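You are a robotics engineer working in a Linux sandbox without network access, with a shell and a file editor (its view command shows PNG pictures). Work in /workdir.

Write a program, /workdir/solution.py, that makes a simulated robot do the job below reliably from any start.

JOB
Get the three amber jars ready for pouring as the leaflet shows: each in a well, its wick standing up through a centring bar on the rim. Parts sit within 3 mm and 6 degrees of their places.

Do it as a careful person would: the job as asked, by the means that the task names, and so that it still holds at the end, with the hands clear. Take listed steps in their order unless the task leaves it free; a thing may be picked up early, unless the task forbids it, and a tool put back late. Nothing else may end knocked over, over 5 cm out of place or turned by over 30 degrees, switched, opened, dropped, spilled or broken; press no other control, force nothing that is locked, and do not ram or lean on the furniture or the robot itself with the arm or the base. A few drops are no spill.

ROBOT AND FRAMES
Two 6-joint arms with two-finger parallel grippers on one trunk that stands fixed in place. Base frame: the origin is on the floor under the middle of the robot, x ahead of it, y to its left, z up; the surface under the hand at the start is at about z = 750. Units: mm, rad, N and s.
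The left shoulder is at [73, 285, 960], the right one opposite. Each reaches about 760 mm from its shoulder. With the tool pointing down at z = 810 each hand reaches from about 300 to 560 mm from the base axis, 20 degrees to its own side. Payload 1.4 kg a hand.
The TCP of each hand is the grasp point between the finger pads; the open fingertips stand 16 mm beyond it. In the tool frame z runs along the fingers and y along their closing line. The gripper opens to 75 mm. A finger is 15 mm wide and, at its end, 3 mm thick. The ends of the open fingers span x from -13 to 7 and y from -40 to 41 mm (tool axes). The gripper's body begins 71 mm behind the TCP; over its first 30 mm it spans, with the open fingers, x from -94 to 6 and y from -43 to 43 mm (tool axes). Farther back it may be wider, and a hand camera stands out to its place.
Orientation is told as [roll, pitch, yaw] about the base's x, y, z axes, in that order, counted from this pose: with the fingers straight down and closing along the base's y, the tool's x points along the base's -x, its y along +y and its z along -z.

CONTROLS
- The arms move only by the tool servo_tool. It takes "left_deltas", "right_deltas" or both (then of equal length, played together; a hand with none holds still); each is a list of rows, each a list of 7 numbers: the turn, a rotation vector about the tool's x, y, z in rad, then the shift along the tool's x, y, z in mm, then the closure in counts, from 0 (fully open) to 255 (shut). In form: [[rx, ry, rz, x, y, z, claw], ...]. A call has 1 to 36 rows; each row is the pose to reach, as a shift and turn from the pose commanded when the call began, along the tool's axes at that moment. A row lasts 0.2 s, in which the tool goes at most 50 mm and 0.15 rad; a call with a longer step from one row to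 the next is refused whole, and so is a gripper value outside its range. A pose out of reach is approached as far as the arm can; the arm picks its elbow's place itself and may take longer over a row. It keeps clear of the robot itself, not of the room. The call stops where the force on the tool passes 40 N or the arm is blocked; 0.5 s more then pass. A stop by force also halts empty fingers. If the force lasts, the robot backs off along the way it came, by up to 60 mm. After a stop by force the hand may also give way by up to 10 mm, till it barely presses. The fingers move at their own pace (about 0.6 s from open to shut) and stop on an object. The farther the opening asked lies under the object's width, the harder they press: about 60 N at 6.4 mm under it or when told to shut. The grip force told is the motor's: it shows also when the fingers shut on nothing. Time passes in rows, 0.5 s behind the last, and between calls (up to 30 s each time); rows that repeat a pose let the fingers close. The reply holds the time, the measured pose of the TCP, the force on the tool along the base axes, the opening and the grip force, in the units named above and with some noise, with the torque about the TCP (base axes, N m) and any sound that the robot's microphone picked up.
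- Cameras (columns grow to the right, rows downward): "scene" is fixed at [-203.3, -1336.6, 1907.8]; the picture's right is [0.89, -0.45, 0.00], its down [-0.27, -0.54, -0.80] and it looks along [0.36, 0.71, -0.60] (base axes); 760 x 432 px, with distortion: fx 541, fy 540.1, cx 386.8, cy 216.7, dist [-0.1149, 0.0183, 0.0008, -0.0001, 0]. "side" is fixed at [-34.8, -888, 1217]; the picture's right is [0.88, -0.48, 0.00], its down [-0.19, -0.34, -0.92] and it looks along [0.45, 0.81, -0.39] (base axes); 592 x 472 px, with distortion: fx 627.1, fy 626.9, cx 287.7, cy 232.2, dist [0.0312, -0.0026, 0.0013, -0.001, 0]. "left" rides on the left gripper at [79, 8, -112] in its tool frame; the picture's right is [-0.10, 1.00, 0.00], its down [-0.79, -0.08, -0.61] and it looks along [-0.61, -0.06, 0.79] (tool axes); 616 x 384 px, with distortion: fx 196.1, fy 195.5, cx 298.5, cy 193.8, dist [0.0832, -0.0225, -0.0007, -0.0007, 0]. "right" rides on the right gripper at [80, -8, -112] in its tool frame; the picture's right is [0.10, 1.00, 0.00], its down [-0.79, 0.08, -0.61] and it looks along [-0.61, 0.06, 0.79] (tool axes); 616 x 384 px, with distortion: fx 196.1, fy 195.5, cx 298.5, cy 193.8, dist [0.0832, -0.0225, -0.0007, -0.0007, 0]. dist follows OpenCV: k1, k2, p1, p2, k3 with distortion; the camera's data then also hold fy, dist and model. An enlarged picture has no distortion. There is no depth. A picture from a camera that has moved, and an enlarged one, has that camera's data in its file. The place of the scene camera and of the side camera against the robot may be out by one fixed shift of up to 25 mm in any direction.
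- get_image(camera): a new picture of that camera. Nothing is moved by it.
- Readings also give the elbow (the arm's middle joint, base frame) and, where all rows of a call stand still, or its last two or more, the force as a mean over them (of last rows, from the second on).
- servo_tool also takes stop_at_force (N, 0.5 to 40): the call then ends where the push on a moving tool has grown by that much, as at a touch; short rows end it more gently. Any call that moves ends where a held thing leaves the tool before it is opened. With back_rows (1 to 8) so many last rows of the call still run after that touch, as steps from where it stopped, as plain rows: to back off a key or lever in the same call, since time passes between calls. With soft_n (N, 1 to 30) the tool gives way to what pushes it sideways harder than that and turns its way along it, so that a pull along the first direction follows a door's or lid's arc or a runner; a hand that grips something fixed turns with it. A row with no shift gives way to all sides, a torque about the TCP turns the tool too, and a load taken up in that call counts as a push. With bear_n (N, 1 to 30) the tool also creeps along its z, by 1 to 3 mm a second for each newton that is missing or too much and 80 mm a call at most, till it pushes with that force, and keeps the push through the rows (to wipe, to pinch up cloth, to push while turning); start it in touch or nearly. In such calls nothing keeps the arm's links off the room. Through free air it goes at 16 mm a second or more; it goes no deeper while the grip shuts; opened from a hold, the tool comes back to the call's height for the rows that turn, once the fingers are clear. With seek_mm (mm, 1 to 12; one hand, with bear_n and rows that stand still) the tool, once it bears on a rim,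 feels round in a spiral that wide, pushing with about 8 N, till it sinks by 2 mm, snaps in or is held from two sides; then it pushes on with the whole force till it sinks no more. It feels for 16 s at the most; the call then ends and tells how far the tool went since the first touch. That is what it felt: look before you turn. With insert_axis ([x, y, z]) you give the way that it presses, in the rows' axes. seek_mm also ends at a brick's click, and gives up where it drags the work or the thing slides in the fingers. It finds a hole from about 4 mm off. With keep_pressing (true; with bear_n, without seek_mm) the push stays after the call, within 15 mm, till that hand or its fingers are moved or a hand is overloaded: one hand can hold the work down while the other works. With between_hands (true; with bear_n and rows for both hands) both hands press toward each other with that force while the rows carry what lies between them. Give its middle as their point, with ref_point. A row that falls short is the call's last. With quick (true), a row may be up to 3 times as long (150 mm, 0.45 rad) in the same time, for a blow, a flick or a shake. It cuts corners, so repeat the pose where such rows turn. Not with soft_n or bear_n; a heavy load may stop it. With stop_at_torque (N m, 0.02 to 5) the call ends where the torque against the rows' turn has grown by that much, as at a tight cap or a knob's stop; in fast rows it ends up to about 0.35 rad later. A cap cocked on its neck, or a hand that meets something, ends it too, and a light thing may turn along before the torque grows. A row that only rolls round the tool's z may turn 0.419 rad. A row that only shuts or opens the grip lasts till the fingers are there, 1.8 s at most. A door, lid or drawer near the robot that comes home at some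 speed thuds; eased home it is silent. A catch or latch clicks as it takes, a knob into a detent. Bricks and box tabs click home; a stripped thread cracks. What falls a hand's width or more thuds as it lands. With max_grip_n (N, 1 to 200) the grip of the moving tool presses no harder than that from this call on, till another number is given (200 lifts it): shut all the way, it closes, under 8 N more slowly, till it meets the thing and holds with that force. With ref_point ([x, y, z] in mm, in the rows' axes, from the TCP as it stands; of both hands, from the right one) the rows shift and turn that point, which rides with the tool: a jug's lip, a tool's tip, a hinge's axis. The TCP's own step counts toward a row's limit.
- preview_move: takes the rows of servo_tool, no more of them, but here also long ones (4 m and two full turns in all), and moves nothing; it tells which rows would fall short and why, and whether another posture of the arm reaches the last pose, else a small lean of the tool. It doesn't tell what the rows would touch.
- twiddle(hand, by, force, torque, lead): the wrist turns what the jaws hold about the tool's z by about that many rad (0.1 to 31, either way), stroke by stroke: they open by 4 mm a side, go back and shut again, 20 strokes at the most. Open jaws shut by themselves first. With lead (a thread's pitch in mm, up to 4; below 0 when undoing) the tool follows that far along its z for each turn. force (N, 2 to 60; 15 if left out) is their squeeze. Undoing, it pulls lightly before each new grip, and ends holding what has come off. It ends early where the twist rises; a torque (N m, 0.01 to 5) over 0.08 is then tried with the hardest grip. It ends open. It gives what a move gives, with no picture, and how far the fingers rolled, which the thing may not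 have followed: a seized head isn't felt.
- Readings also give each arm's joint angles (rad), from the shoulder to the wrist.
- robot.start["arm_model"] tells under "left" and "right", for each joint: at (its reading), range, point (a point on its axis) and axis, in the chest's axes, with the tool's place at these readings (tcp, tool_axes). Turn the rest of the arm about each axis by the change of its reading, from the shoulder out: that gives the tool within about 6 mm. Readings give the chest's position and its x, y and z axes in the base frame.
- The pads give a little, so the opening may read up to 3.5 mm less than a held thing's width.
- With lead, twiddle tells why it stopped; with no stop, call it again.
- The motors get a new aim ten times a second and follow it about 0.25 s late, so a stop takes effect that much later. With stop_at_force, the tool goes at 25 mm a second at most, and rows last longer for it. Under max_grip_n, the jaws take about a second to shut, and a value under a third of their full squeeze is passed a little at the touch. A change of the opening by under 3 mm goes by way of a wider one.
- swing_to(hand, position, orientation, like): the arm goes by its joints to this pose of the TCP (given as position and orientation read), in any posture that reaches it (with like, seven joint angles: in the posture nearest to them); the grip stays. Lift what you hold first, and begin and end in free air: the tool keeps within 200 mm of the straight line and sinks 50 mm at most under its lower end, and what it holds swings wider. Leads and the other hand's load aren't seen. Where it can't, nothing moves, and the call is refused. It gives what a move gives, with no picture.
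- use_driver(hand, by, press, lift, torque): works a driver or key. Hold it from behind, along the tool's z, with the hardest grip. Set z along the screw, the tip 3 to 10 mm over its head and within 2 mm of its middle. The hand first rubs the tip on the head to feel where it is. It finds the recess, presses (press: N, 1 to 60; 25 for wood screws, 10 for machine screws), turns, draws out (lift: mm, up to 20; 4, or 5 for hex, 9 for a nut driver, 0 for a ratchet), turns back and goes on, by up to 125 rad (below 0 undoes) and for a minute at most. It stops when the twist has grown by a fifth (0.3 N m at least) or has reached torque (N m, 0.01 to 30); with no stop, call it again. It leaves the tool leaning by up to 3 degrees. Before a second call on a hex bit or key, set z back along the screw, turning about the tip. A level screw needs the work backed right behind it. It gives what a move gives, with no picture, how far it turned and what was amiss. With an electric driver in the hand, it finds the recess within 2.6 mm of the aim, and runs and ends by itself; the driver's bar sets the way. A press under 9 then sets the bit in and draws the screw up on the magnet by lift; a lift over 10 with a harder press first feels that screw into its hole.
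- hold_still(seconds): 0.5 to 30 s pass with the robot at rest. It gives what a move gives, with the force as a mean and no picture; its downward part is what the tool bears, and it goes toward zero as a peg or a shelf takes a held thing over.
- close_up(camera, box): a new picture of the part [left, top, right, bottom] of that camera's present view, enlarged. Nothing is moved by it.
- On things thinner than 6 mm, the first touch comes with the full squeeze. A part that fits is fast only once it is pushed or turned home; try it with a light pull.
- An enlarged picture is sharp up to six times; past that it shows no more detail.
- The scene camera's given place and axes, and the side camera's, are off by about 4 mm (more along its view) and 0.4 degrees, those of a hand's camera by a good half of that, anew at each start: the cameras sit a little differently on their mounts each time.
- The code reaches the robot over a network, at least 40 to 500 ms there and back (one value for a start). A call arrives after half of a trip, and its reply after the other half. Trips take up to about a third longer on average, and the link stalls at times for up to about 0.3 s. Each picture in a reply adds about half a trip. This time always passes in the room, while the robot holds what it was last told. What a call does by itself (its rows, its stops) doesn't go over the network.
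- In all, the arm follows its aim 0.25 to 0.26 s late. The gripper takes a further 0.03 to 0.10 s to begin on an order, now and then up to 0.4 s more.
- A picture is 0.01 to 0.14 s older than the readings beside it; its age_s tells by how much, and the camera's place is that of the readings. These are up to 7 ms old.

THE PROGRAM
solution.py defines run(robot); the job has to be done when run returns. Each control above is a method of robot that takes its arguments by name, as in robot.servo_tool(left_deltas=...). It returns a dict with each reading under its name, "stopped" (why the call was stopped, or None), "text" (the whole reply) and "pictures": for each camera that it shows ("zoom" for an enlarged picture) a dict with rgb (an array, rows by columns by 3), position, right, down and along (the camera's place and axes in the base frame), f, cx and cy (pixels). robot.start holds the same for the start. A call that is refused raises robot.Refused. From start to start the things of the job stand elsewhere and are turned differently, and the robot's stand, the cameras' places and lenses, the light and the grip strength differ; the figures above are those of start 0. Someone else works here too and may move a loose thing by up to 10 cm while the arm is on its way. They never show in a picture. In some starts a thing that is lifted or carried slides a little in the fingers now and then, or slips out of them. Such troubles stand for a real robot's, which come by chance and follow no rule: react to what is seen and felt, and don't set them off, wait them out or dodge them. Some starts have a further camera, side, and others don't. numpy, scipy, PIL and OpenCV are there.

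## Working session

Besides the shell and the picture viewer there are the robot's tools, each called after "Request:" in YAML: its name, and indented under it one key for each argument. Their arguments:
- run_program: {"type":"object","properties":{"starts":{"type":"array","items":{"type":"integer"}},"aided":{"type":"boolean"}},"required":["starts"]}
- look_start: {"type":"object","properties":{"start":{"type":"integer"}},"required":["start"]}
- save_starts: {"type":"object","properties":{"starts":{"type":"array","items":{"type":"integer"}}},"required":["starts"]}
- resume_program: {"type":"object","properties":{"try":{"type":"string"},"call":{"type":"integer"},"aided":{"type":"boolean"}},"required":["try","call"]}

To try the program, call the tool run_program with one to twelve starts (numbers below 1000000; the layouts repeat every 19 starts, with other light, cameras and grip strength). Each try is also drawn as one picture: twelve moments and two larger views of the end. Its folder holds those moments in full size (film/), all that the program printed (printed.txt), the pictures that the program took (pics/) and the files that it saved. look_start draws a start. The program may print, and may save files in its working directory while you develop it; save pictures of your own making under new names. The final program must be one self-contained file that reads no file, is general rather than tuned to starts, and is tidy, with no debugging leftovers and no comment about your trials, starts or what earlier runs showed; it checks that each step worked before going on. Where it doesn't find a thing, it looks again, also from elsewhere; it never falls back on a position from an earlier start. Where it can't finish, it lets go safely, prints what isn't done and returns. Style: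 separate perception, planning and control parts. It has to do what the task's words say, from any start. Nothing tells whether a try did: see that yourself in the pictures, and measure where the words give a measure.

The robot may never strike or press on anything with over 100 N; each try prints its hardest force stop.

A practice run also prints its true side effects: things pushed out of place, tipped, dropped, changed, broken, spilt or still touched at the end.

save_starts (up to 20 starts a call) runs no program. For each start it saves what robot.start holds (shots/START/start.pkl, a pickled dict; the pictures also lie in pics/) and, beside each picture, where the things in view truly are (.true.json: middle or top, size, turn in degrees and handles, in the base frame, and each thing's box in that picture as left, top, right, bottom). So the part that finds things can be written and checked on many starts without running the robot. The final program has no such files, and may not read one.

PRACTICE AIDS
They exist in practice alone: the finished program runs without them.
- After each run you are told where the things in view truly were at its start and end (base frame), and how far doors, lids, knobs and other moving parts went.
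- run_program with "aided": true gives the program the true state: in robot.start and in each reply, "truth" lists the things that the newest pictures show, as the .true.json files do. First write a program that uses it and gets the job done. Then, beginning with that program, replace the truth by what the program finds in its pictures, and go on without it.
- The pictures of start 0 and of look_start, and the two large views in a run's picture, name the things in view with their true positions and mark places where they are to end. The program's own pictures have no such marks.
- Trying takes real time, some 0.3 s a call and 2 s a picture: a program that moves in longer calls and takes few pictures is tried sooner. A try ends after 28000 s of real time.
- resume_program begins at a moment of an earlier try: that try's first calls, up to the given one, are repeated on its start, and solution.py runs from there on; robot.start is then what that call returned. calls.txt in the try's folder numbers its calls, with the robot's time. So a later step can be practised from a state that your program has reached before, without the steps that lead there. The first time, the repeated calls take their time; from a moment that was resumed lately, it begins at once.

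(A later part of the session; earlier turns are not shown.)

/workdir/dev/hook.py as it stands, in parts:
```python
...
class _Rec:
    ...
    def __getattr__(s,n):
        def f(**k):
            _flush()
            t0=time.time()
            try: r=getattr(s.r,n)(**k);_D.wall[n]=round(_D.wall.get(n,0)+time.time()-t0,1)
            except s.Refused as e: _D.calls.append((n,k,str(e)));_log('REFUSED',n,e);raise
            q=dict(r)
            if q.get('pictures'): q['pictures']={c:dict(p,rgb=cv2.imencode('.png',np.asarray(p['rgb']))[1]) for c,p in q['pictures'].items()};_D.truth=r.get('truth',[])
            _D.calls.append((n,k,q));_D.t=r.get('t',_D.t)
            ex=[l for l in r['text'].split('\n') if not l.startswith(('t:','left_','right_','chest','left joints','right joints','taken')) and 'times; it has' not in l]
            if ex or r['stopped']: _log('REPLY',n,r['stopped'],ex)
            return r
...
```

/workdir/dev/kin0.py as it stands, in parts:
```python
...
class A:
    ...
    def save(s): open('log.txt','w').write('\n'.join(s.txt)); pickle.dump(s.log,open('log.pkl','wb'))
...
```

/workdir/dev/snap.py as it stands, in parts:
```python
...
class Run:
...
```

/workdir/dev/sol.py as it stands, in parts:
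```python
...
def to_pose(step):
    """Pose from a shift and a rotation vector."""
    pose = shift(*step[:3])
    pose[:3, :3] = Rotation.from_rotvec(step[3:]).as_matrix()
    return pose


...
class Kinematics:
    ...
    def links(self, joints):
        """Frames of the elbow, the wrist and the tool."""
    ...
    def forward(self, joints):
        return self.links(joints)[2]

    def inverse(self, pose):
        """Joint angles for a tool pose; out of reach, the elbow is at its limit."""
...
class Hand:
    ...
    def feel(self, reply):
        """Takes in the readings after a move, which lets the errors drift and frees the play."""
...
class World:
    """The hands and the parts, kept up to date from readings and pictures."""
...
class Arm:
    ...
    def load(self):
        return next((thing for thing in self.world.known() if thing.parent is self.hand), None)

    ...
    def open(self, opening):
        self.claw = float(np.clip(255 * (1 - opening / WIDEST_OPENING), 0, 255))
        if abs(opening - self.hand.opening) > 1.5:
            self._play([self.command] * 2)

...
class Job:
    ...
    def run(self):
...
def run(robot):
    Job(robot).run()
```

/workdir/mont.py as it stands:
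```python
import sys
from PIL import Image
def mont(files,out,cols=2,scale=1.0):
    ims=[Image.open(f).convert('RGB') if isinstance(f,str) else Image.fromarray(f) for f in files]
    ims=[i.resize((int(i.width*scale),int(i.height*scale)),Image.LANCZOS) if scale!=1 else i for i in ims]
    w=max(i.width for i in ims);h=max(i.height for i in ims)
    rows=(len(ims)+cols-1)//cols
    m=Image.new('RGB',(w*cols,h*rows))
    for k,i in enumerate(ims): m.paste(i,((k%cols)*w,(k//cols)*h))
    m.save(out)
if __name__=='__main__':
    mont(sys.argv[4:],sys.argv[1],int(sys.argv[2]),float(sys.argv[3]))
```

Request:
run_program:
  starts: [0,20,22,25,27,31,32,35]
  aided: true

```text
start 0: the program ran to its end; ended at 640 s after 274 calls; force stops 0; side effects: none; picture: runs/012_start0/film.png
truly, at the start (base frame, mm): amber votive jar middle [487.0, 158.0, 779.0], turned 60.0 degrees; waxed votive wick middle [298.0, -349.0, 797.0], turned -70.0 degrees; teal centring bar middle [288.0, -217.0, 756.0], turned 103.0 degrees; amber votive jar middle [324.0, 129.0, 779.0], turned 97.0 degrees; waxed votive wick middle [355.0, -329.0, 797.0], turned -70.0 degrees; teal centring bar middle [561.0, -119.0, 756.0], turned 56.0 degrees; amber votive jar middle [576.0, 215.0, 779.0], turned -39.0 degrees; waxed votive wick middle [411.0, -308.0, 797.0], turned -70.0 degrees; teal centring bar middle [461.0, -478.0, 756.0], turned -15.0 degrees; wick stand middle [355.0, -329.0, 755.0], turned -70.0 degrees; cooling plate middle [415.0, -100.0, 762.0], turned -90.0 degrees
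truly, at the end (base frame, mm): amber votive jar middle [414.0, -12.0, 791.0], turned 39.0 degrees; waxed votive wick middle [415.0, -188.0, 810.0], turned -44.0 degrees; teal centring bar middle [414.0, -12.0, 820.0], turned 179.0 degrees; amber votive jar middle [415.0, -189.0, 791.0], turned 57.0 degrees; waxed votive wick middle [414.0, -102.0, 810.0], turned -35.0 degrees; teal centring bar middle [415.0, -189.0, 820.0], turned 0.0 degrees; amber votive jar middle [414.0, -100.0, 791.0], turned -79.0 degrees; waxed votive wick middle [414.0, -13.0, 810.0], turned -29.0 degrees; teal centring bar middle [414.0, -101.0, 820.0], turned 0.0 degrees; wick stand middle [352.0, -327.0, 755.0], turned -70.0 degrees; cooling plate middle [415.0, -100.0, 762.0], turned -90.0 degrees; green plastic wax scraper middle [150.0, -730.0, 753.0], turned -85.0 degrees; blue dried flower middle [288.0, -754.0, 756.0], turned -161.0 degrees; blue dried flower middle [260.0, -755.0, 756.0], turned -150.0 degrees; blue dried flower middle [232.0, -755.0, 756.0], turned -132.0 degrees; yellow dried flower middle [402.0, -744.0, 756.0], turned -103.0 degrees
All jars are in place.
All wicks are in place.
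All centring bars are in place.

start 20: the program ran to its end; ended at 1423 s after 567 calls; force stops 0; side effects: none; picture: runs/012_start20/film.png
truly, at the start (base frame, mm): amber votive jar middle [415.0, 240.0, 779.0], turned -153.0 degrees; waxed votive wick middle [456.0, -312.0, 797.0], turned -78.0 degrees; teal centring bar middle [643.0, -124.0, 756.0], turned -24.0 degrees; amber votive jar middle [564.0, 276.0, 779.0], turned 87.0 degrees; waxed votive wick middle [514.0, -300.0, 797.0], turned -78.0 degrees; teal centring bar middle [391.0, -95.0, 756.0], turned 139.0 degrees; amber votive jar middle [625.0, 158.0, 779.0], turned 141.0 degrees; waxed votive wick middle [573.0, -287.0, 797.0], turned -78.0 degrees; teal centring bar middle [475.0, -221.0, 756.0], turned 169.0 degrees; wick stand middle [514.0, -300.0, 755.0], turned -78.0 degrees; cooling plate middle [515.0, -50.0, 762.0], turned -90.0 degrees
truly, at the end (base frame, mm): amber votive jar middle [514.0, 37.0, 791.0], turned -166.0 degrees; waxed votive wick middle [511.0, -136.0, 810.0], turned 6.0 degrees; teal centring bar middle [514.0, -50.0, 820.0], turned 0.0 degrees; amber votive jar middle [514.0, -49.0, 791.0], turned 47.0 degrees; waxed votive wick middle [514.0, -50.0, 810.0], turned -40.0 degrees; teal centring bar middle [514.0, 37.0, 820.0], turned 180.0 degrees; amber votive jar middle [514.0, -139.0, 791.0], turned 131.0 degrees; waxed votive wick middle [515.0, 36.0, 811.0], turned -22.0 degrees; teal centring bar middle [511.0, -135.0, 821.0], turned -139.0 degrees; wick stand middle [509.0, -298.0, 755.0], turned -78.0 degrees; green plastic wax scraper middle [250.0, -680.0, 753.0], turned -85.0 degrees; yellow sponge middle [160.0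, -680.0, 763.0]; blue dried flower middle [332.0, -705.0, 756.0], turned -132.0 degrees; blue dried flower middle [360.0, -705.0, 756.0], turned -150.0 degrees; blue dried flower middle [388.0, -704.0, 756.0], turned -161.0 degrees; blue dried flower middle [347.0, -720.0, 761.0], turned -172.0 degrees
truly, parts that move: blue flower box lid turns from 0 (shut) to 115 (open) degrees: -0 at the start, -0 to -0 on the way, -0 at the end; yellow flower box lid turns from 0 (shut) to 115 (open) degrees: -0 at the start, -0 to -0 on the way, -0 at the end
Taking stock again: the fingers have missed the centring bar.
Taking stock again: the fingers have missed the centring bar.
Taking stock again: the fingers have missed the centring bar.
Taking stock again: the fingers have missed the centring bar.
Taking stock again: the fingers have missed the centring bar.
Taking stock again: the fingers have missed the centring bar.
Taking stock again: the fingers have missed the centring bar.
Taking stock again: the centring bar is not seen where it should be.
Taking stock again: a wick no longer stands in the middle of its jar.
Taking stock again: the centring bar has been moved.
Taking stock again: the centring bar has been moved.
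Taking stock again: the centring bar has been moved.
Taking stock again: the centring bar has been moved.
Taking stock again: the centring bar has been moved.
Taking stock again: the centring bar has been moved.
Taking stock again: the centring bar has been moved.
Taking stock again: the centring bar has been moved.
Taking stock again: the centring bar has been moved.
Taking stock again: the centring bar has been moved.
Not done: 1 of the jars not in place.
Not done: 1 of the wicks not in place.
Not done: 1 of the centring bars not in place.

start 22: the program ran to its end; ended at 669 s after 275 calls; force stops 0; side effects: none; picture: runs/012_start22/film.png
truly, at the start (base frame, mm): amber votive jar middle [566.0, 238.0, 779.0], turned -130.0 degrees; waxed votive wick middle [408.0, -344.0, 797.0], turned -68.0 degrees; teal centring bar middle [600.0, -322.0, 756.0], turned -139.0 degrees; amber votive jar middle [627.0, -155.0, 779.0], turned -89.0 degrees; waxed votive wick middle [464.0, -322.0, 797.0], turned -68.0 degrees; teal centring bar middle [390.0, -108.0, 756.0], turned -111.0 degrees; amber votive jar middle [408.0, 117.0, 779.0], turned -161.0 degrees; waxed votive wick middle [520.0, -299.0, 797.0], turned -68.0 degrees; teal centring bar middle [674.0, -245.0, 756.0], turned 81.0 degrees; green plastic wax scraper middle [250.0, -730.0, 753.0], turned -85.0 degrees; yellow sponge middle [160.0, -730.0, 763.0]; cream jar candle middle [60.0, -715.0, 784.0], turned 180.0 degrees; blue dried flower middle [332.0, -755.0, 756.0], turned -132.0 degrees; cooling plate middle [515.0, -100.0, 762.0], turned -90.0 degrees; blue dried flower middle [360.0, -755.0, 756.0], turned -150.0 degrees; wick stand middle [464.0, -322.0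, 755.0], turned -68.0 degrees
truly, at the end (base frame, mm): amber votive jar middle [514.0, -12.0, 791.0], turned -150.0 degrees; waxed votive wick middle [513.0, -101.0, 810.0], turned -46.0 degrees; teal centring bar middle [514.0, -101.0, 820.0], turned 180.0 degrees; amber votive jar middle [514.0, -100.0, 791.0], turned -79.0 degrees; waxed votive wick middle [514.0, -189.0, 810.0], turned -55.0 degrees; teal centring bar middle [514.0, -189.0, 820.0], turned -180.0 degrees; amber votive jar middle [514.0, -188.0, 791.0], turned 158.0 degrees; waxed votive wick middle [513.0, -13.0, 810.0], turned -39.0 degrees; teal centring bar middle [514.0, -12.0, 820.0], turned 0.0 degrees; wick stand middle [460.0, -320.0, 755.0], turned -68.0 degrees; green plastic wax scraper middle [250.0, -730.0, 753.0], turned -85.0 degrees; yellow sponge middle [160.0, -730.0, 763.0]; cooling plate middle [515.0, -100.0, 762.0], turned -90.0 degrees; blue dried flower middle [332.0, -755.0, 756.0], turned -132.0 degrees; blue dried flower middle [360.0, -755.0, 756.0], turned -150.0 degrees; blue dried flower middle [388.0, -754.0, 756.0], turned -161.0 degrees
Taking stock again: the jar has been moved.
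All jars are in place.
All wicks are in place.
All centring bars are in place.

start 25: the program ran to its end; ended at 1115 s after 372 calls; force stops 0; side effects: wj bar2 is still touched; wj stand is still touched; wj bar2 does not stay where it was left; picture: runs/012_start25/film.png
truly, at the start (base frame, mm): amber votive jar middle [387.0, 205.0, 779.0], turned -46.0 degrees; waxed votive wick middle [483.0, -254.0, 797.0], turned -91.0 degrees; teal centring bar middle [616.0, -160.0, 756.0], turned 42.0 degrees; amber votive jar middle [541.0, 174.0, 779.0], turned 43.0 degrees; waxed votive wick middle [543.0, -255.0, 797.0], turned -91.0 degrees; teal centring bar middle [329.0, -322.0, 756.0], turned 91.0 degrees; amber votive jar middle [351.0, 314.0, 779.0], turned 47.0 degrees; waxed votive wick middle [603.0, -256.0, 797.0], turned -91.0 degrees; teal centring bar middle [436.0, -384.0, 756.0], turned -166.0 degrees; green plastic wax scraper middle [200.0, -680.0, 753.0], turned -85.0 degrees; blue dried flower middle [282.0, -705.0, 756.0], turned -132.0 degrees; cooling plate middle [465.0, -50.0, 762.0], turned -90.0 degrees; yellow sponge middle [110.0, -680.0, 763.0]; blue dried flower middle [310.0, -705.0, 756.0], turned -150.0 degrees; blue dried flower middle [297.0, -720.0, 761.0], turned -172.0 degrees; blue dried flower middle [338.0, -704.0, 756.0], turned -161.0 degrees
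truly, at the end (base frame, mm): amber votive jar middle [467.0, -50.0, 791.0], turned -68.0 degrees; waxed votive wick middle [468.0, -151.0, 810.0], turned -99.0 degrees; teal centring bar middle [616.0, -160.0, 756.0], turned 42.0 degrees; amber votive jar middle [465.0, -138.0, 791.0], turned 15.0 degrees; waxed votive wick middle [403.0, -130.0, 767.0], turned 146.0 degrees; teal centring bar middle [329.0, -322.0, 756.0], turned 91.0 degrees; amber votive jar middle [465.0, 38.0, 791.0], turned 7.0 degrees; waxed votive wick middle [526.0, -31.0, 767.0], turned 56.0 degrees; teal centring bar middle [337.0, -78.0, 779.0], turned -163.0 degrees; wick stand middle [409.0, -59.0, 804.0], turned -84.0 degrees; cooling plate middle [465.0, -50.0, 762.0], turned -90.0 degrees; leaflet middle [790.0, -151.0, 883.0], turned -95.0 degrees
truly, parts that move: yellow flower box lid turns from 0 (shut) to 115 (open) degrees: -0 at the start, -0 to -0 on the way, -0 at the end
han a row can; nothing moved.
Taking stock again: row 1 steps farther than a row can; nothing moved.
Taking stock again: row 1 steps farther than a row can; nothing moved.
Taking stock again: row 1 steps farther than a row can; nothing moved.
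Taking stock again: row 1 steps farther than a row can; nothing moved.
Taking stock again: row 1 steps farther than a row can; nothing moved.
Taking stock again: row 1 steps farther than a row can; nothing moved.
Taking stock again: row 1 steps farther than a row can; nothing moved.
Taking stock again: row 1 steps farther than a row can; nothing moved.
Taking stock again: row 1 steps farther than a row can; nothing moved.
Taking stock again: row 1 steps farther than a row can; nothing moved.
Taking stock again: row 1 steps farther than a row can; nothing moved.
Taking stock again: row 1 steps farther than a row can; nothing moved.
Taking stock again: row 1 steps farther than a row can; nothing moved.
Taking stock again: row 1 steps farther than a row can; nothing moved.
Taking stock again: row 1 steps farther than a row can; nothing moved.
Taking stock again: row 1 steps farther than a row can; nothing moved.
Taking stock again: row 1 steps farther than a row can; nothing moved.
Taking stock again: row 1 steps farther than a row can; nothing moved.
Taking stock again: row 1 steps farther than a row can; nothing moved.
Taking stock again: row 1 steps farther than a row can; nothing moved.
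Taking stock again: row 1 steps farther than a row can; nothing moved.
Taking stock again: row 1 steps farther than a row can; nothing moved.
Taking stock again: row 1 steps farther than a row can; nothing moved.
Taking stock again: row 1 steps farther than a row can; nothing moved.
Taking stock again: row 1 steps farther than a row can; nothing moved.
Taking stock again: row 1 steps farther than a row can; nothing moved.
Taking stock again: row 1 steps farther than a row can; nothing moved.
Taking stock again: row 1 steps farther than a row can; nothing moved.
Taking stock again: row 1 steps farther than a row can; nothing moved.
Taking stock again: row 1 steps farther than a row can; nothing moved.
While clearing the hands: row 1 steps farther than a row can; nothing moved.
While clearing the hands: row 1 steps farther than a row can; nothing moved.
While clearing the hands: row 1 steps farther than a row can; nothing moved.
All jars are in place.
Not done: 3 of the wicks not in place.
Not done: 3 of the centring bars not in place.

start 27: the program ran to its end; ended at 618 s after 273 calls; force stops 0; side effects: none; picture: runs/012_start27/film.png
truly, at the start (base frame, mm): amber votive jar middle [294.0, 407.0, 779.0], turned 103.0 degrees; waxed votive wick middle [578.0, 58.0, 797.0], turned -33.0 degrees; teal centring bar middle [677.0, -54.0, 756.0], turned -12.0 degrees; amber votive jar middle [359.0, 502.0, 779.0], turned 172.0 degrees; waxed votive wick middle [610.0, 109.0, 797.0], turned -33.0 degrees; teal centring bar middle [546.0, 322.0, 756.0], turned 36.0 degrees; amber votive jar middle [537.0, 413.0, 779.0], turned -127.0 degrees; waxed votive wick middle [642.0, 160.0, 797.0], turned -33.0 degrees; teal centring bar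 middle [371.0, 127.0, 756.0], turned -8.0 degrees; cooling plate middle [470.0, 258.0, 762.0], turned -45.0 degrees; pink jar candle middle [527.0, -576.0, 784.0], turned -135.0 degrees; cream jar candle middle [583.0, -499.0, 784.0], turned -135.0 degrees; yellow sponge middle [665.0, -438.0, 763.0]; empty candle jar middle [647.0, -576.0, 784.0], turned -135.0 degrees
truly, at the end (base frame, mm): amber votive jar middle [407.0, 321.0, 791.0], turned 69.0 degrees; waxed votive wick middle [470.0, 258.0, 810.0], turned -23.0 degrees; teal centring bar middle [532.0, 196.0, 820.0], turned 45.0 degrees; amber votive jar middle [469.0, 258.0, 791.0], turned 141.0 degrees; waxed votive wick middle [407.0, 321.0, 810.0], turned -13.0 degrees; teal centring bar middle [407.0, 320.0, 820.0], turned 45.0 degrees; amber votive jar middle [532.0, 196.0, 791.0], turned -152.0 degrees; waxed votive wick middle [534.0, 197.0, 811.0], turned -35.0 degrees; teal centring bar middle [471.0, 257.0, 820.0], turned 45.0 degrees; cooling plate middle [470.0, 258.0, 762.0], turned -45.0 degrees; pink jar candle middle [527.0, -576.0, 784.0], turned -135.0 degrees; cream jar candle middle [583.0, -499.0, 784.0], turned -135.0 degrees; wick stand middle [608.0, 111.0, 755.0], turned -33.0 degrees; yellow sponge middle [665.0, -438.0, 763.0]
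Taking stock again: the centring bar has been moved.
All jars are in place.
All wicks are in place.
All centring bars are in place.

start 31: the program ran to its end; ended at 809 s after 304 calls; force stops 0; side effects: none; picture: runs/012_start31/film.png
truly, at the start (base frame, mm): amber votive jar middle [453.0, 120.0, 779.0], turned 122.0 degrees; waxed votive wick middle [429.0, -208.0, 797.0], turned -110.0 degrees; teal centring bar middle [515.0, -439.0, 756.0], turned 39.0 degrees; amber votive jar middle [675.0, 117.0, 779.0], turned -135.0 degrees; waxed votive wick middle [485.0, -228.0, 797.0], turned -110.0 degrees; teal centring bar middle [665.0, -266.0, 756.0], turned 120.0 degrees; amber votive jar middle [433.0, 217.0, 779.0], turned -168.0 degrees; waxed votive wick middle [542.0, -248.0, 797.0], turned -110.0 degrees; teal centring bar middle [561.0, -324.0, 756.0], turned 138.0 degrees; wick stand middle [485.0, -228.0, 755.0], turned -110.0 degrees; cooling plate middle [565.0, 0.0, 762.0], turned -90.0 degrees; green plastic wax scraper middle [300.0, -630.0, 753.0], turned -85.0 degrees
truly, at the end (base frame, mm): amber votive jar middle [564.0, 0.0, 791.0], turned 103.0 degrees; waxed votive wick middle [565.0, 88.0, 810.0], turned -84.0 degrees; teal centring bar middle [564.0, 88.0, 820.0], turned 0.0 degrees; amber votive jar middle [565.0, -87.0, 791.0], turned -155.0 degrees; waxed votive wick middle [564.0, -87.0, 810.0], turned -95.0 degrees; teal centring bar middle [564.0, 0.0, 820.0], turned 179.0 degrees; amber votive jar middle [564.0, 89.0, 791.0], turned -177.0 degrees; waxed votive wick middle [563.0, -1.0, 811.0], turned -86.0 degrees; teal centring bar middle [564.0, -86.0, 820.0], turned -180.0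 degrees; green plastic wax scraper middle [300.0, -630.0, 753.0], turned -85.0 degrees; yellow sponge middle [210.0, -630.0, 763.0]; wick stand middle [481.0, -228.0, 755.0], turned -111.0 degrees; cream jar candle middle [110.0, -615.0, 784.0], turned 180.0 degrees; blue dried flower middle [382.0, -655.0, 756.0], turned -132.0 degrees; blue dried flower middle [410.0, -655.0, 756.0], turned -150.0 degrees; blue dried flower middle [397.0, -670.0, 761.0], turned -172.0 degrees
Taking stock again: the jar has been moved.
Taking stock again: the jar has been moved.
All jars are in place.
All wicks are in place.
All centring bars are in place.

start 32: the program ran to its end; ended at 677 s after 270 calls; force stops 0; side effects: none; picture: runs/012_start32/film.png
truly, at the start (base frame, mm): amber votive jar middle [451.0, 194.0, 779.0], turned -46.0 degrees; waxed votive wick middle [470.0, -296.0, 797.0], turned -84.0 degrees; teal centring bar middle [332.0, -422.0, 756.0], turned -21.0 degrees; amber votive jar middle [594.0, -58.0, 779.0], turned -101.0 degrees; waxed votive wick middle [530.0, -290.0, 797.0], turned -84.0 degrees; teal centring bar middle [298.0, -343.0, 756.0], turned 124.0 degrees; amber votive jar middle [538.0, 144.0, 779.0], turned -177.0 degrees; waxed votive wick middle [589.0, -284.0, 797.0], turned -84.0 degrees; teal centring bar middle [693.0, -411.0, 756.0], turned -117.0 degrees; cooling plate middle [465.0, -50.0, 762.0], turned -90.0 degrees; wick stand middle [530.0, -290.0, 755.0], turned -84.0 degrees
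truly, at the end (base frame, mm): amber votive jar middle [464.0, 38.0, 791.0], turned -56.0 degrees; waxed votive wick middle [464.0, -140.0, 810.0], turned -70.0 degrees; teal centring bar middle [466.0, -50.0, 820.0], turned 0.0 degrees; amber votive jar middle [465.0, -139.0, 791.0], turned -100.0 degrees; waxed votive wick middle [466.0, -50.0, 810.0], turned -60.0 degrees; teal centring bar middle [465.0, -140.0, 820.0], turned 180.0 degrees; amber votive jar middle [466.0, -50.0, 791.0], turned 159.0 degrees; waxed votive wick middle [464.0, 38.0, 810.0], turned -51.0 degrees; teal centring bar middle [464.0, 39.0, 820.0], turned 180.0 degrees; wick stand middle [525.0, -289.0, 755.0], turned -85.0 degrees; green plastic wax scraper middle [200.0, -680.0, 753.0], turned -85.0 degrees; blue dried flower middle [282.0, -705.0, 756.0], turned -132.0 degrees; blue dried flower middle [310.0, -705.0, 756.0], turned -150.0 degrees; blue dried flower middle [338.0, -704.0, 756.0], turned -161.0 degrees; blue dried flower middle [297.0, -720.0, 761.0], turned -172.0 degrees; blue dried flower middle [326.0, -720.0, 761.0], turned -163.0 degrees
truly, parts that move: blue flower box lid turns from 0 (shut) to 115 (open) degrees: -0 at the start, -0 to -0 on the way, -0 at the end; yellow flower box lid turns from 0 (shut) to 115 (open) degrees: -0 at the start, -0 to -0 on the way, -0 at the end
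All jars are in place.
All wicks are in place.
All centring bars are in place.

start 35: the program ran to its end; ended at 878 s after 359 calls; force stops 0; side effects: none; picture: runs/012_start35/film.png
truly, at the start (base frame, mm): amber votive jar middle [484.0, 408.0, 779.0], turned 135.0 degrees; waxed votive wick middle [436.0, -248.0, 797.0], turned -59.0 degrees; teal centring bar middle [439.0, -412.0, 756.0], turned 178.0 degrees; amber votive jar middle [432.0, 133.0, 779.0], turned -114.0 degrees; waxed votive wick middle [487.0, -217.0, 797.0], turned -59.0 degrees; teal centring bar middle [606.0, -371.0, 756.0], turned -114.0 degrees; amber votive jar middle [549.0, 257.0, 779.0], turned 170.0 degrees; waxed votive wick middle [539.0, -186.0, 797.0], turned -59.0 degrees; teal centring bar middle [704.0, -383.0, 756.0], turned 25.0 degrees; yellow sponge middle [210.0, -630.0, 763.0]; green plastic wax scraper middle [300.0, -630.0, 753.0], turned -85.0 degrees; cream jar candle middle [110.0, -615.0, 784.0], turned 180.0 degrees; blue dried flower middle [382.0, -655.0, 756.0], turned -132.0 degrees; fragrance bottle cap middle [210.0, -770.0, 838.0], turned -100.0 degrees; blue dried flower middle [397.0, -670.0, 761.0], turned -172.0 degrees; blue dried flower middle [410.0, -655.0, 756.0], turned -150.0 degrees
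truly, at the end (base frame, mm): amber votive jar middle [564.0, 88.0, 791.0], turned 104.0 degrees; waxed votive wick middle [563.0, 89.0, 810.0], turned -1.0 degrees; teal centring bar middle [564.0, 88.0, 820.0], turned 180.0 degrees; amber votive jar middle [564.0, -88.0, 791.0], turned -143.0 degrees; waxed votive wick middle [563.0, -89.0, 810.0], turned -51.0 degrees; teal centring bar middle [564.0, -89.0, 820.0], turned -180.0 degrees; amber votive jar middle [566.0, 0.0, 791.0], turned 139.0 degrees; waxed votive wick middle [567.0, 0.0, 810.0], turned -40.0 degrees; teal centring bar middle [566.0, 0.0, 820.0], turned 1.0 degrees; green plastic wax scraper middle [300.0, -630.0, 753.0], turned -85.0 degrees; yellow sponge middle [210.0, -630.0, 763.0]; cream jar candle middle [110.0, -615.0, 784.0], turned 180.0 degrees; wick stand middle [485.0, -216.0, 755.0], turned -59.0 degrees; blue dried flower middle [382.0, -655.0, 756.0], turned -132.0 degrees; blue dried flower middle [410.0, -655.0, 756.0], turned -150.0 degrees; blue dried flower middle [397.0, -670.0, 761.0], turned -172.0 degrees
Taking stock again: a wick no longer stands in the middle of its jar.
All jars are in place.
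All wicks are in place.
All centring bars are in place.
```

```bash
cd /workdir; for d in runs/012_start*; do echo == $d; grep -hE "JOB|TROUBLE|REPLY|REFUSED|END|Error" $d/log.txt | cut -c1-170 | head -24; done
```

```text
== runs/012_start0
268   620 JOB _inspect []
273   632 JOB _inspect -> True jar0:0.3 jar1:0.4 jar2:0.3 bar0:0.7 bar1:1.1 bar2:0.3 wick0:0.2 wick1:0.5 wick2:0.4
273   632 JOB _finish []
274   640 JOB _finish -> None 
274   640 END cpu 67 pictures 110 {'swing_to': 4.2, 'close_up': 114.6, 'servo_tool': 941.1, 'get_image': 34.3}
== runs/012_start20
311   778 TROUBLE the fingers have missed the centring bar
324   806 TROUBLE the fingers have missed the centring bar
334   823 TROUBLE the fingers have missed the centring bar
345   846 TROUBLE the fingers have missed the centring bar
387   955 TROUBLE the fingers have missed the centring bar
396   974 TROUBLE the fingers have missed the centring bar
410  1009 TROUBLE the fingers have missed the centring bar
415  1016 TROUBLE the centring bar is not seen where it should be
415  1016 JOB _search ['bar0']
418  1022 JOB _search -> True 
438  1083 TROUBLE a wick no longer stands in the middle of its jar
510  1263 JOB _inspect []
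515  1275 JOB _inspect -> False jar0:3.9 jar1:0.3 jar2:0.4 bar0:35.1 bar1:0.4 bar2:0.5 wick0:30.9 wick1:0.4 wick2:0.4
518  1290 TROUBLE the centring bar has been moved
519  1293 JOB _search ['bar0']
521  1296 JOB _search -> True 
523  1301 TROUBLE the centring bar has been moved
524  1305 JOB _search ['bar0']
526  1309 JOB _search -> True 
528  1314 TROUBLE the centring bar has been moved
529  1318 JOB _search ['bar0']
531  1322 JOB _search -> True 
533  1327 TROUBLE the centring bar has been moved
534  1331 JOB _search ['bar0']
== runs/012_start22
 56   135 TROUBLE the jar has been moved
 75   179 JOB _search ['jar0']
 80   192 JOB _search -> True 
269   650 JOB _inspect []
274   662 JOB _inspect -> True jar0:0.2 jar1:0.1 jar2:0.2 bar0:0.2 bar1:1.3 bar2:0.3 wick0:0.5 wick1:0.2 wick2:0.5
274   662 JOB _finish []
275   669 JOB _finish -> None 
275   669 END cpu 68 pictures 109 {'swing_to': 2.5, 'close_up': 117.8, 'servo_tool': 986.4, 'get_image': 41.3}
== runs/012_start25
131   328 TROUBLE the wick stand has been moved
138   362 REPLY servo_tool stopped in row 28 (right hand): the arm was blocked; the commanded pose is now the measured one ['stops so far: 1', 'stopped in row 28 (right h
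138   362 TROUBLE the right arm stopped: stopped in row 28 (right hand): the arm was blocked; the commanded pose is now the measured one
139   365 REPLY servo_tool None ['stops so far: 1']
140   366 REPLY swing_to None ['stops so far: 1']
141   369 REPLY servo_tool None ['stops so far: 1']
144   375 REPLY servo_tool None ['stops so far: 1']
145   382 REPLY servo_tool None ['stops so far: 1']
146   389 REPLY servo_tool None ['stops so far: 1']
147   396 REPLY servo_tool None ['stops so far: 1']
148   404 REPLY servo_tool stopped in row 30 (right hand): the arm was blocked; the commanded pose is now the measured one ['stops so far: 2', 'stopped in row 30 (right h
148   404 TROUBLE the right arm stopped: stopped in row 30 (right hand): the arm was blocked; the commanded pose is now the measured one
149   405 REPLY servo_tool None ['stops so far: 2']
150   406 REPLY swing_to None ['stops so far: 2']
151   410 REPLY servo_tool None ['stops so far: 2']
154   415 REPLY servo_tool None ['stops so far: 2']
155   422 REPLY servo_tool None ['stops so far: 2']
156   429 REPLY servo_tool None ['stops so far: 2']
157   436 REPLY servo_tool None ['stops so far: 2']
158   443 REPLY servo_tool stopped in row 30 (right hand): the arm was blocked; the commanded pose is now the measured one ['stops so far: 3', 'stopped in row 30 (right h
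158   443 TROUBLE the right arm stopped: stopped in row 30 (right hand): the arm was blocked; the commanded pose is now the measured one
159   445 REPLY servo_tool None ['stops so far: 3']
160   446 REPLY swing_to None ['stops so far: 3']
161   449 REPLY servo_tool None ['stops so far: 3']
== runs/012_start27
180   397 TROUBLE the centring bar has been moved
190   419 JOB _search ['bar1']
193   424 JOB _search -> True 
269   606 JOB _inspect []
272   612 JOB _inspect -> True jar0:0.3 jar1:0.4 jar2:0.3 bar0:0.2 bar1:0.2 bar2:0.5 wick0:0.1 wick1:0.0 wick2:0.5
272   612 JOB _finish []
273   618 JOB _finish -> None 
273   618 END cpu 71 pictures 110 {'swing_to': 2.1, 'close_up': 114.6, 'servo_tool': 848.0, 'get_image': 44.2}
== runs/012_start31
 32    78 TROUBLE the jar has been moved
 44   104 JOB _search ['jar1']
 47   110 JOB _search -> True 
 63   157 TROUBLE the jar has been moved
 75   183 JOB _search ['jar0']
 84   206 JOB _search -> True 
298   788 JOB _inspect []
303   800 JOB _inspect -> True jar0:1.2 jar1:0.3 jar2:0.4 bar0:0.4 bar1:0.3 bar2:0.3 wick0:0.4 wick1:0.3 wick2:0.7
303   800 JOB _finish []
304   809 JOB _finish -> None 
304   809 END cpu 74 pictures 121 {'swing_to': 3.4, 'close_up': 148.6, 'servo_tool': 1083.3, 'get_image': 56.1}
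== runs/012_start32
264   657 JOB _inspect []
269   669 JOB _inspect -> True jar0:0.5 jar1:0.3 jar2:0.3 bar0:0.7 bar1:0.8 bar2:0.5 wick0:0.4 wick1:0.3 wick2:0.2
269   669 JOB _finish []
270   677 JOB _finish -> None 
270   677 END cpu 61 pictures 108 {'swing_to': 3.6, 'close_up': 128.8, 'servo_tool': 938.0, 'get_image': 39.0}
== runs/012_start35
282   688 TROUBLE a wick no longer stands in the middle of its jar
353   858 JOB _inspect []
358   870 JOB _inspect -> True jar0:1.6 jar1:0.6 jar2:0.3 bar0:0.4 bar1:0.7 bar2:0.2 wick0:0.3 wick1:0.6 wick2:0.2
358   870 JOB _finish []
359   878 JOB _finish -> None 
359   878 END cpu 89 pictures 144 {'swing_to': 2.2, 'close_up': 152.2, 'servo_tool': 1309.8, 'get_image': 44.2}
```

```bash
cd /workdir
sed -i "s/'right joints','taken'/'right joints','taken','stops so far'/" dev/hook.py; awk '($1>=126&&$1<=146)' runs/012_start25/log.txt | grep -v "stops so far: .'\]" | cut -c1-190; n=$(awk '($1>=131&&$2~/^pic/){print substr($2,4); exit}' runs/012_start25/log.txt); python mont.py pics/a.png 3 1 $(for i in 0 1 2 3 4; do printf "runs/012_start25/ov%03d.jpg " $((n+i)); done) runs/012_start25/ov009.jpg
```

```text
126   316     slide (-0.6,-1.6,-8.3) miss (-0.3,1.0,1.5) q [ 1 -4  1  2 -4 -1]
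127   318     shut 1.2
128   320     slide (0.0,0.0,28.0) miss (-3.1,-0.4,-6.0) q [-1  6 11 -4 -1  0]
129         pic53 f551 stand!:34/38 bar1:97~1.7 wick1:71/69~1.7 wick2:16/85~1.3
129   320   held (1.7,0.3,-1.7) est(544.2,-250.3,819.6) true[537.0, -254.0, 820.0] tilt 0 z[779.0, 862.0] yaw -92.0
129   320 PLACE wick1 on jar1 (0.0,0.0,7.0)
131         pic54 f196 plate:77/78~3.8 stand!:0/0 bar1:98
131   328 TROUBLE the wick stand has been moved
131   328 PLACE wick1 on jar1 (0.0,0.0,7.0)
132         pic55 f196 plate:80/80 bar1:99
133         pic56 f476 plate:96 jar0:96 jar1!:29/40 jar2:98 bar1:100 wick1:68/70
134   336     slide (0.4,3.9,-5.4) miss (-1.2,-2.4,-0.9) q [-3 -1  4  6  1  2]
138   362 REPLY servo_tool stopped in row 28 (right hand): the arm was blocked; the commanded pose is now the measured one ['stops so far: 1', 'stopped in row 28 (right hand): the arm was bl
138   362 TROUBLE the right arm stopped: stopped in row 28 (right hand): the arm was blocked; the commanded pose is now the measured one
139   365     slide (0.0,0.0,26.0) miss (-7.4,-4.4,-13.5) q [-1 17  1 35 -3 -2]
140   366 PLACE wick1 on jar1 (0.0,0.0,7.0)
142         pic57 f196 plate?:54/53 bar1:99~2.0
143         pic58 f387 plate?:54/54 jar0:95 jar1!:4/24 jar2:97~1.2 bar1:100 wick1!:0/53
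144   375     slide (-14.5,-5.1,-16.9) miss (15.4,6.4,14.8) q [ -3  -9 -24 -42   6  -5]
```

View /workdir/pics/a.png

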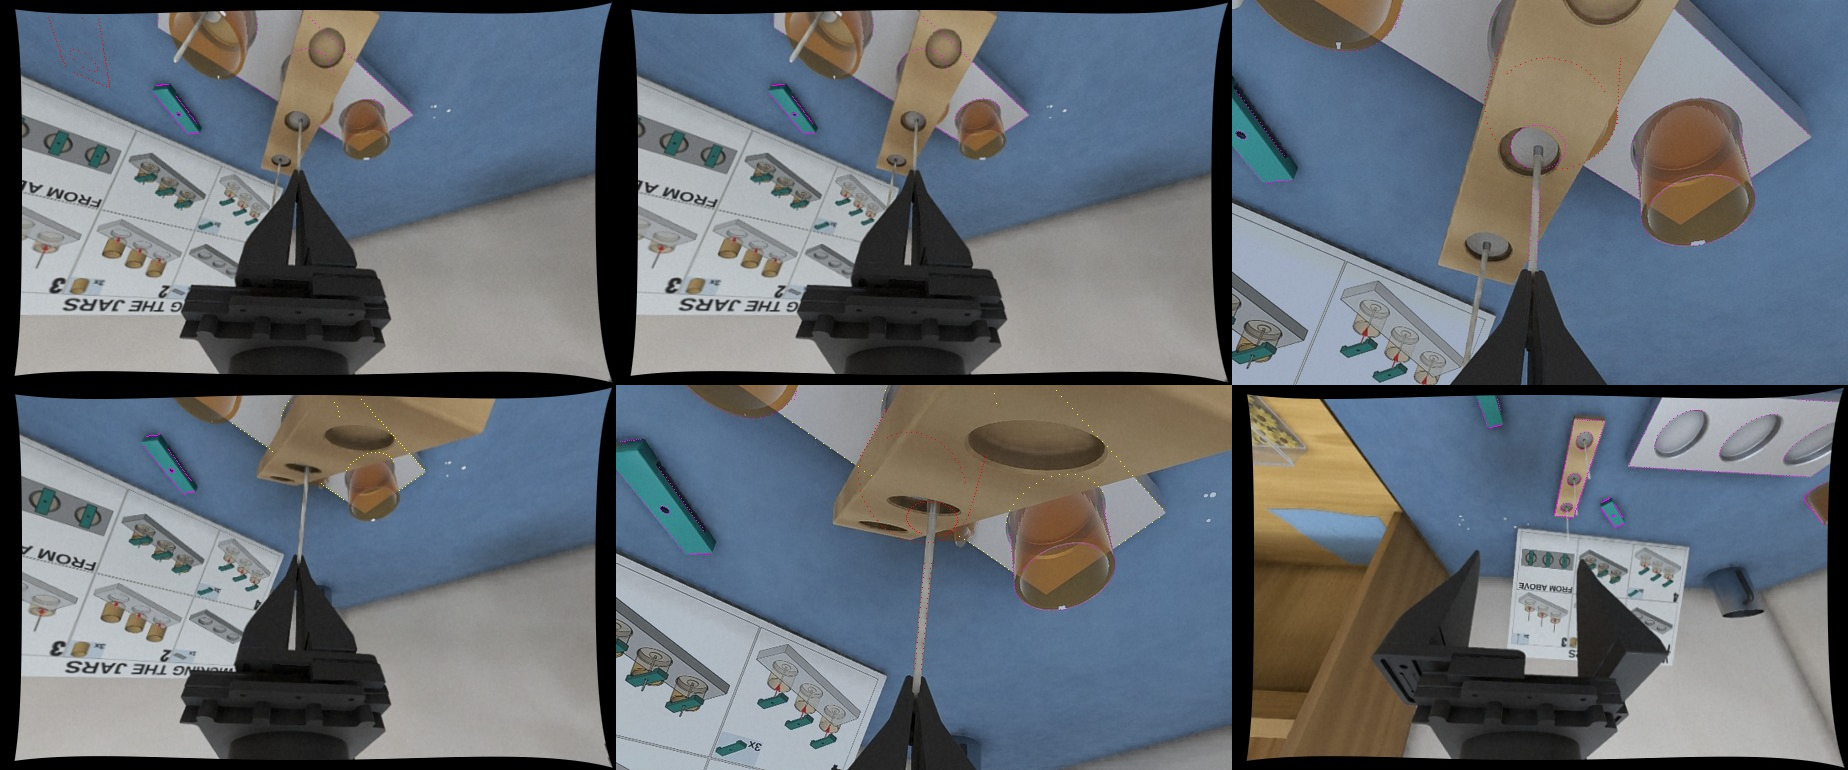

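```bash
cd /workdir/dev && cat > fr.py <<'E'
from snap import *
rows=[]
for d in sorted(glob.glob('../runs/01[12]_start*')):
    L=pickle.load(open(d+'/log.pkl','rb'));w=World(L[0]);cmd={};st=int(d.split('start')[1])
    for ci,(n,k,r) in enumerate(L[1]):
        if isinstance(r,str) or r['stopped'] or (st==25 and ci>126) or (st==20 and ci>300): break
        if n=='swing_to': cmd[k['hand']]=np.delete(k['like'],2);w.hands[k['hand']].feel(r)
        if n!='servo_tool': continue
        side='left' if 'left_deltas' in k else 'right';h=w.hands[side];K=h.kinematics;R=np.array(k[side+'_deltas'])
        C=K.inverse(K.forward(cmd[side])@[to_pose(np.r_[x[3:6],x[:3]]) for x in R]);cmd[side]=C[-1];q0=h.joints;h.feel(r)
        jar=R[-1,6]==255 and h.opening>45
        if len(C)>5 and np.allclose(C[-2],C[-3]) and np.allclose(C[-3],C[-4]) and not np.allclose(C[-1],C[-2]):
            rows.append((st,side=='left',0,jar,*np.sign((C[-2]-C[-1]).round(4)),*(C[-2]-h.joints)*1e3,*h.joints,*(h.joints-q0)*1e3,*(C[-4]-C[-5])*1e3))
        elif len(C)>5 and np.allclose(C[-2],C[-3]) and np.allclose(C[-4],C[-5]) and not np.allclose(C[-3],C[-4]):
            rows.append((st,side=='left',1,jar,*np.zeros(6),*(C[-1]-h.joints)*1e3,*h.joints,*(h.joints-q0)*1e3,*np.zeros(6)))
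np.save('/tmp/fr.npy',np.array(rows,float))
E
python fr.py; cat > x.py <<'E'
from snap import *
A=np.load('/tmp/fr.npy');K=World(Run('011_start2').start).hands['right'].kinematics
S,E,Q,D,V=[A[:,4+6*i:10+6*i] for i in range(5)];q=Q.copy();q[:,0]=0
el,wr,to=[l[:,0,3]-K.base[0]-20 for l in K.links(q)];mid=(wr+to)/2
T=[0*el,(0.25*el+0.35*wr+0.4*mid),(0.5*wr+0.5*mid-el),mid-wr,0*el,0*el]
for j in range(6):
    print('joint',j+1)
    for sg in(1,-1):
        m=(A[:,2]==0)&(S[:,j]==sg)&(D[:,j]*sg>15)&(A[:,3]==0);X_=np.c_[np.ones(m.sum()),T[j][m]/100];c=np.linalg.lstsq(X_,E[m,j],rcond=None)[0];res=E[m,j]-X_@c
        print('  sense',sg,m.sum(),'fit',c.round(2),'sd %.1f'%res.std(),'by run(right)',np.array([np.median(res[(A[m,0]==s)&(A[m,1]==0)]) for s in (0,2,10,20,22,31,32,35)]),'left',np.array([np.median(res[(A[m,0]==s)&(A[m,1]==1)]) for s in (0,2,10,20,22,31,32,35)]))
    for jar in (0,1):
        m=(A[:,2]==1)&(A[:,3]==jar);print('  settle',m.sum(),'mean %.1f sd %.1f'%(E[m,j].mean(),E[m,j].std()),end='')
    print()
E
python x.py 2>/dev/null
```

```text
joint 1
  sense 1 104 fit [5.1 0. ] sd 1.8 by run(right) [ 0.8 -0.4  0.6 -0.9 -1.  -1.4  1.4  0.1] left [ 0.3  0.1  0.   0.2 -1.2  0.5  3.   0. ]
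  sense -1 164 fit [-5.  0.] sd 2.1 by run(right) [-1.3  0.8  0.5 -1.  -0.3  0.6  2.  -0.3] left [-2.2 -0.2 -0.2  1.2  0.3 -0.6  0.3 -0.4]
  settle 248 mean 0.2 sd 1.5  settle 83 mean 0.4 sd 1.5
joint 2
  sense 1 351 fit [6.3 1.9] sd 3.1 by run(right) [-0.4 -0.2  0.3 -0.3  1.6 -0.5 -3.  -0.1] left [ 1.2  1.   1.2  1.1 -0.1  0.1  0.6  0. ]
  sense -1 255 fit [-3.5 -3.9] sd 3.1 by run(right) [-1.1 -0.9  0.7 -0.6  1.3 -0.4  1.   1.3] left [ 0.9  0.7  0.6  2.2  0.5  0.3  0.8 -1.2]
  settle 248 mean 0.3 sd 2.6  settle 83 mean -5.1 sd 3.2
joint 3
  sense 1 352 fit [ 8.9 -0.7] sd 4.7 by run(right) [ 2.  -0.1 -1.4  1.8 -3.2  1.5  1.   0.8] left [-2.9 -1.  -2.   1.4  0.3 -1.2 -0.6 -0.2]
  sense -1 228 fit [-5.5 -1.8] sd 6.3 by run(right) [-1.1  1.1 -0.4 -4.9 -6.3  2.4  0.7  1.3] left [ 0.  -1.6  3.5 -7.   0.9  3.2 -4.9  1.8]
  settle 248 mean -2.7 sd 5.2  settle 83 mean -5.5 sd 6.3
joint 4
  sense 1 248 fit [6.5 0.4] sd 4.4 by run(right) [-0.  -0.3  0.8  2.1  3.4 -0.7 -0.5  0.5] left [ 1.3  0.8 -3.7  6.7  4.4 -1.5  1.5 -2.3]
  sense -1 476 fit [-6.9 -2.9] sd 4.1 by run(right) [-0.1 -0.9  1.2  0.8  1.7 -1.4 -1.1 -1.9] left [ 1.4  0.1  1.7 -0.7 -1.2  2.8  2.4 -0.6]
  settle 248 mean -1.0 sd 3.7  settle 83 mean -9.3 sd 5.0
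joint 5
  sense 1 69 fit [6.5 0. ] sd 2.8 by run(right) [-4.7 -0.3  1.6 -1.4 -0.3 -2.   2.8  2.8] left [-1.6  0.2  0.4 -1.3 -0.4  1.   0.   0. ]
  sense -1 82 fit [-6.8  0. ] sd 2.6 by run(right) [ 1.3  0.  -0.4  0.  -2.   2.2  1.7 -1.8] left [-0.9  1.5  nan  nan  0.3  0.4  1.5  0.3]
  settle 248 mean 0.1 sd 1.9  settle 83 mean -0.2 sd 1.7
joint 6
  sense 1 87 fit [5. 0.] sd 2.5 by run(right) [-0.8  0.5  1.4  1.2  0.7  0.4  0.1  1.5] left [ 0.1 -1.1  0.  -0.5 -1.   0.8  1.4 -2.2]
  sense -1 92 fit [-5.1  0. ] sd 2.3 by run(right) [-0.5 -2.  -0.5 -1.  -0.  -0.6 -0.2 -0.5] left [ 0.4  4.   nan  nan  2.8  0.5 -0.3  1.1]
  settle 248 mean 0.1 sd 1.6  settle 83 mean 0.1 sd 1.8
```

```bash
cd /workdir/dev && cat > x.py <<'E'
from snap import *
A=np.load('/tmp/fr.npy');K=World(Run('011_start2').start).hands['right'].kinematics
S,E,Q,D,V=[A[:,4+6*i:10+6*i] for i in range(5)];q=Q.copy();q[:,0]=0
F=K.forward(q);C=(F-K.forward(q+E/1e3))[:,:3,3];r=F[:,0,3]-K.base[0]
for lo,hi in((.6,1.1),(1.1,1.4),(1.4,1.7),(1.7,2.0),(2.0,2.7)):
    m=(A[:,2]==1)&(A[:,3]==0)&(Q[:,2]>lo)&(Q[:,2]<hi);print('settle q3',lo,m.sum(),'r %.0f'%r[m].mean(),'cart',C[m].mean(0),C[m].std(0),'joint',E[m].mean(0),E[m].std(0))
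    m=(A[:,2]==1)&(A[:,3]==1)&(Q[:,2]>lo)&(Q[:,2]<hi);print('   jar',m.sum(),'cart',C[m].mean(0),C[m].std(0),'joint',E[m].mean(0),E[m].std(0))
    for j in (1,2,3):
        print('      j',j+1,[ (lambda m:'%d: %.1f+-%.1f'%(m.sum(),E[m,j].mean(),E[m,j].std()))((A[:,2]==0)&(S[:,j]==sg)&(D[:,j]*sg>15)&(A[:,3]==0)&(Q[:,2]>lo)&(Q[:,2]<hi)) for sg in(1,-1)])
for s in (0,2,10,22,31,35):
    m=(A[:,2]==1)&(A[:,3]==0)&(A[:,0]==s)&(A[:,1]==0);print(s,'rad',C[m,0][:18],'\n   z',C[m,2][:18])
E
python x.py 2>/dev/null
```

```text
settle q3 0.6 25 r 589 cart [-0.6 -0.2 -0.4] [1.1 0.8 2. ] joint [ 0.4  0.6 -1.9 -1.3  0.3 -0.3] [1.6 3.5 8.1 4.8 2.5 1.2]
   jar 15 cart [-5.5 -0.3 -8.2] [0.8 0.6 2. ] joint [  0.3  -4.5 -11.5  -9.4  -0.4   0.5] [1.1 2.6 6.  4.8 1.6 1.4]
      j 2 ['74: 13.6+-4.2', '43: -19.6+-4.0']
      j 3 ['54: 6.1+-6.4', '65: -7.8+-8.2']
      j 4 ['65: 4.7+-5.5', '71: -7.2+-4.9']
settle q3 1.1 94 r 521 cart [-1.1 -0.2 -0.8] [1.1 0.6 1.5] joint [ 0.5  1.  -3.8 -0.6  0.5  0.1] [1.4 2.3 6.  3.9 1.9 1.4]
   jar 41 cart [-4.  -0.3 -5.1] [1.2 0.8 2.1] joint [  0.6  -5.7  -3.3 -10.3   0.2  -0.1] [1.6 3.2 6.7 5.5 1.8 1.9]
      j 2 ['52: 14.7+-3.2', '44: -17.1+-3.6']
      j 3 ['50: 7.3+-6.2', '49: -12.5+-6.4']
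      j 4 ['48: 8.0+-4.4', '74: -8.0+-4.9']
settle q3 1.4 62 r 449 cart [-1.  -0.1 -0.7] [0.8 0.5 1. ] joint [ 0.3 -0.  -2.3 -1.1  0.2  0.7] [1.2 2.2 3.6 3.2 1.8 1.5]
   jar 17 cart [-4.2 -0.4 -4.2] [0.7 0.7 1.5] joint [ 0.7 -4.5 -5.9 -7.4 -0.3  0.5] [1.4 3.9 2.5 3.2 0.9 1.3]
      j 2 ['79: 12.2+-3.1', '42: -16.8+-2.5']
      j 3 ['61: 7.8+-4.3', '60: -10.3+-5.0']
      j 4 ['37: 7.0+-3.8', '109: -8.0+-4.0']
settle q3 1.7 43 r 427 cart [-1.  -0.  -0.8] [1.  0.6 1. ] joint [-0.1 -0.5 -1.8 -1.4 -0.4 -0.2] [1.5 2.7 3.4 3.1 1.5 1.6]
   jar 9 cart [-4.1  0.1 -3.5] [1.5 0.4 1.1] joint [-0.4 -4.3 -4.5 -8.3 -0.6 -0. ] [1.2 2.1 3.2 4.6 1.6 2.2]
      j 2 ['89: 12.5+-2.4', '107: -12.1+-4.0']
      j 3 ['126: 7.2+-3.6', '40: -10.3+-3.5']
      j 4 ['84: 7.2+-3.1', '142: -7.9+-3.7']
settle q3 2.0 24 r 374 cart [-1.2  0.1 -1.1] [0.9 0.6 0.8] joint [-0.5 -0.7 -2.4 -1.  -0.4  0. ] [1.9 2.3 2.7 3.4 1.9 2.2]
   jar 1 cart [-6.6  0.3 -5.3] [0. 0. 0.] joint [ -2.   -2.5 -11.   -9.6  -4.2  -2.8] [0. 0. 0. 0. 0. 0.]
      j 2 ['57: 10.0+-2.3', '19: -13.1+-2.6']
      j 3 ['61: 7.7+-3.3', '14: -9.6+-2.2']
      j 4 ['14: 6.0+-3.1', '80: -8.0+-3.4']
0 rad [-0.5 -1.9 -1.  -0.4 -1.  -0.6 -0.9 -0.5 -0.2 -1.  -1.5 -0.5 -1.9 -1.  -2.3 -0.6 -2.1 -1.4] 
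   z [-0.1 -0.2 -1.1 -0.5 -0.8 -1.9 -1.1  0.5 -1.4 -1.2 -0.7 -0.4 -0.5 -1.1 -0.2 -0.  -0.5 -0.5]
2 rad [-0.3 -2.  -0.6 -1.4 -1.4 -0.6 -2.4 -1.2  0.  -0.6 -1.2 -1.4 -1.1 -1.9  0.  -1.6 -1.7 -0.4] 
   z [-0.9 -1.4 -1.3 -1.5 -1.8 -0.4 -1.7 -0.2  1.1 -0.9 -2.1  0.  -0.6 -0.7 -0.7 -1.5 -1.8 -0.1]
10 rad [ 0.3 -0.2 -0.2 -0.8 -1.  -1.   0.7 -0.2 -1.5 -0.6  0.8  0.8 -0.6  0.4 -0.3 -2.5 -0.1 -0.6] 
   z [-0.3  0.8 -0.8 -1.  -1.1 -1.3 -0.1 -0.  -1.5  0.6  0.4  2.8  0.2  0.5 -1.  -2.5 -0.1 -0.4]
22 rad [-0.6 -1.7 -1.6 -1.2 -2.1 -3.6 -0.9 -1.5 -2.2 -2.  -2.9 -1.6 -0.8 -1.9 -1.7 -1.1 -1.3 -0.9] 
   z [ 0.8 -0.6 -0.5 -1.3 -1.4 -3.1 -0.5 -0.5 -0.9 -1.4 -2.3 -1.  -0.1 -2.7 -0.5  0.9 -0.6  0.1]
31 rad [-0.8 -0.3 -1.8 -1.5 -0.1  0.1 -0.3 -1.4 -1.4  0.1 -1.4 -1.8 -0.3 -0.8 -2.3 -1.3 -0.4] 
   z [ 0.3 -0.8 -2.  -0.3 -0.4  1.8  0.1 -0.7 -0.8  1.7 -0.5 -2.  -0.7 -1.1 -2.9 -0.8 -1.2]
35 rad [ 0.3 -1.8 -0.4 -0.8  0.3 -0.8 -1.9 -0.8 -0.5 -3.1 -0.4 -1.  -0.4 -2.9 -2.5 -2.3 -0.8 -1.9] 
   z [ 0.5 -0.8 -0.6  0.2  1.1  0.5 -1.1 -0.4 -0.4 -4.6 -1.1 -0.2  0.2 -3.2 -2.2 -2.4 -0.3 -2.1]
```

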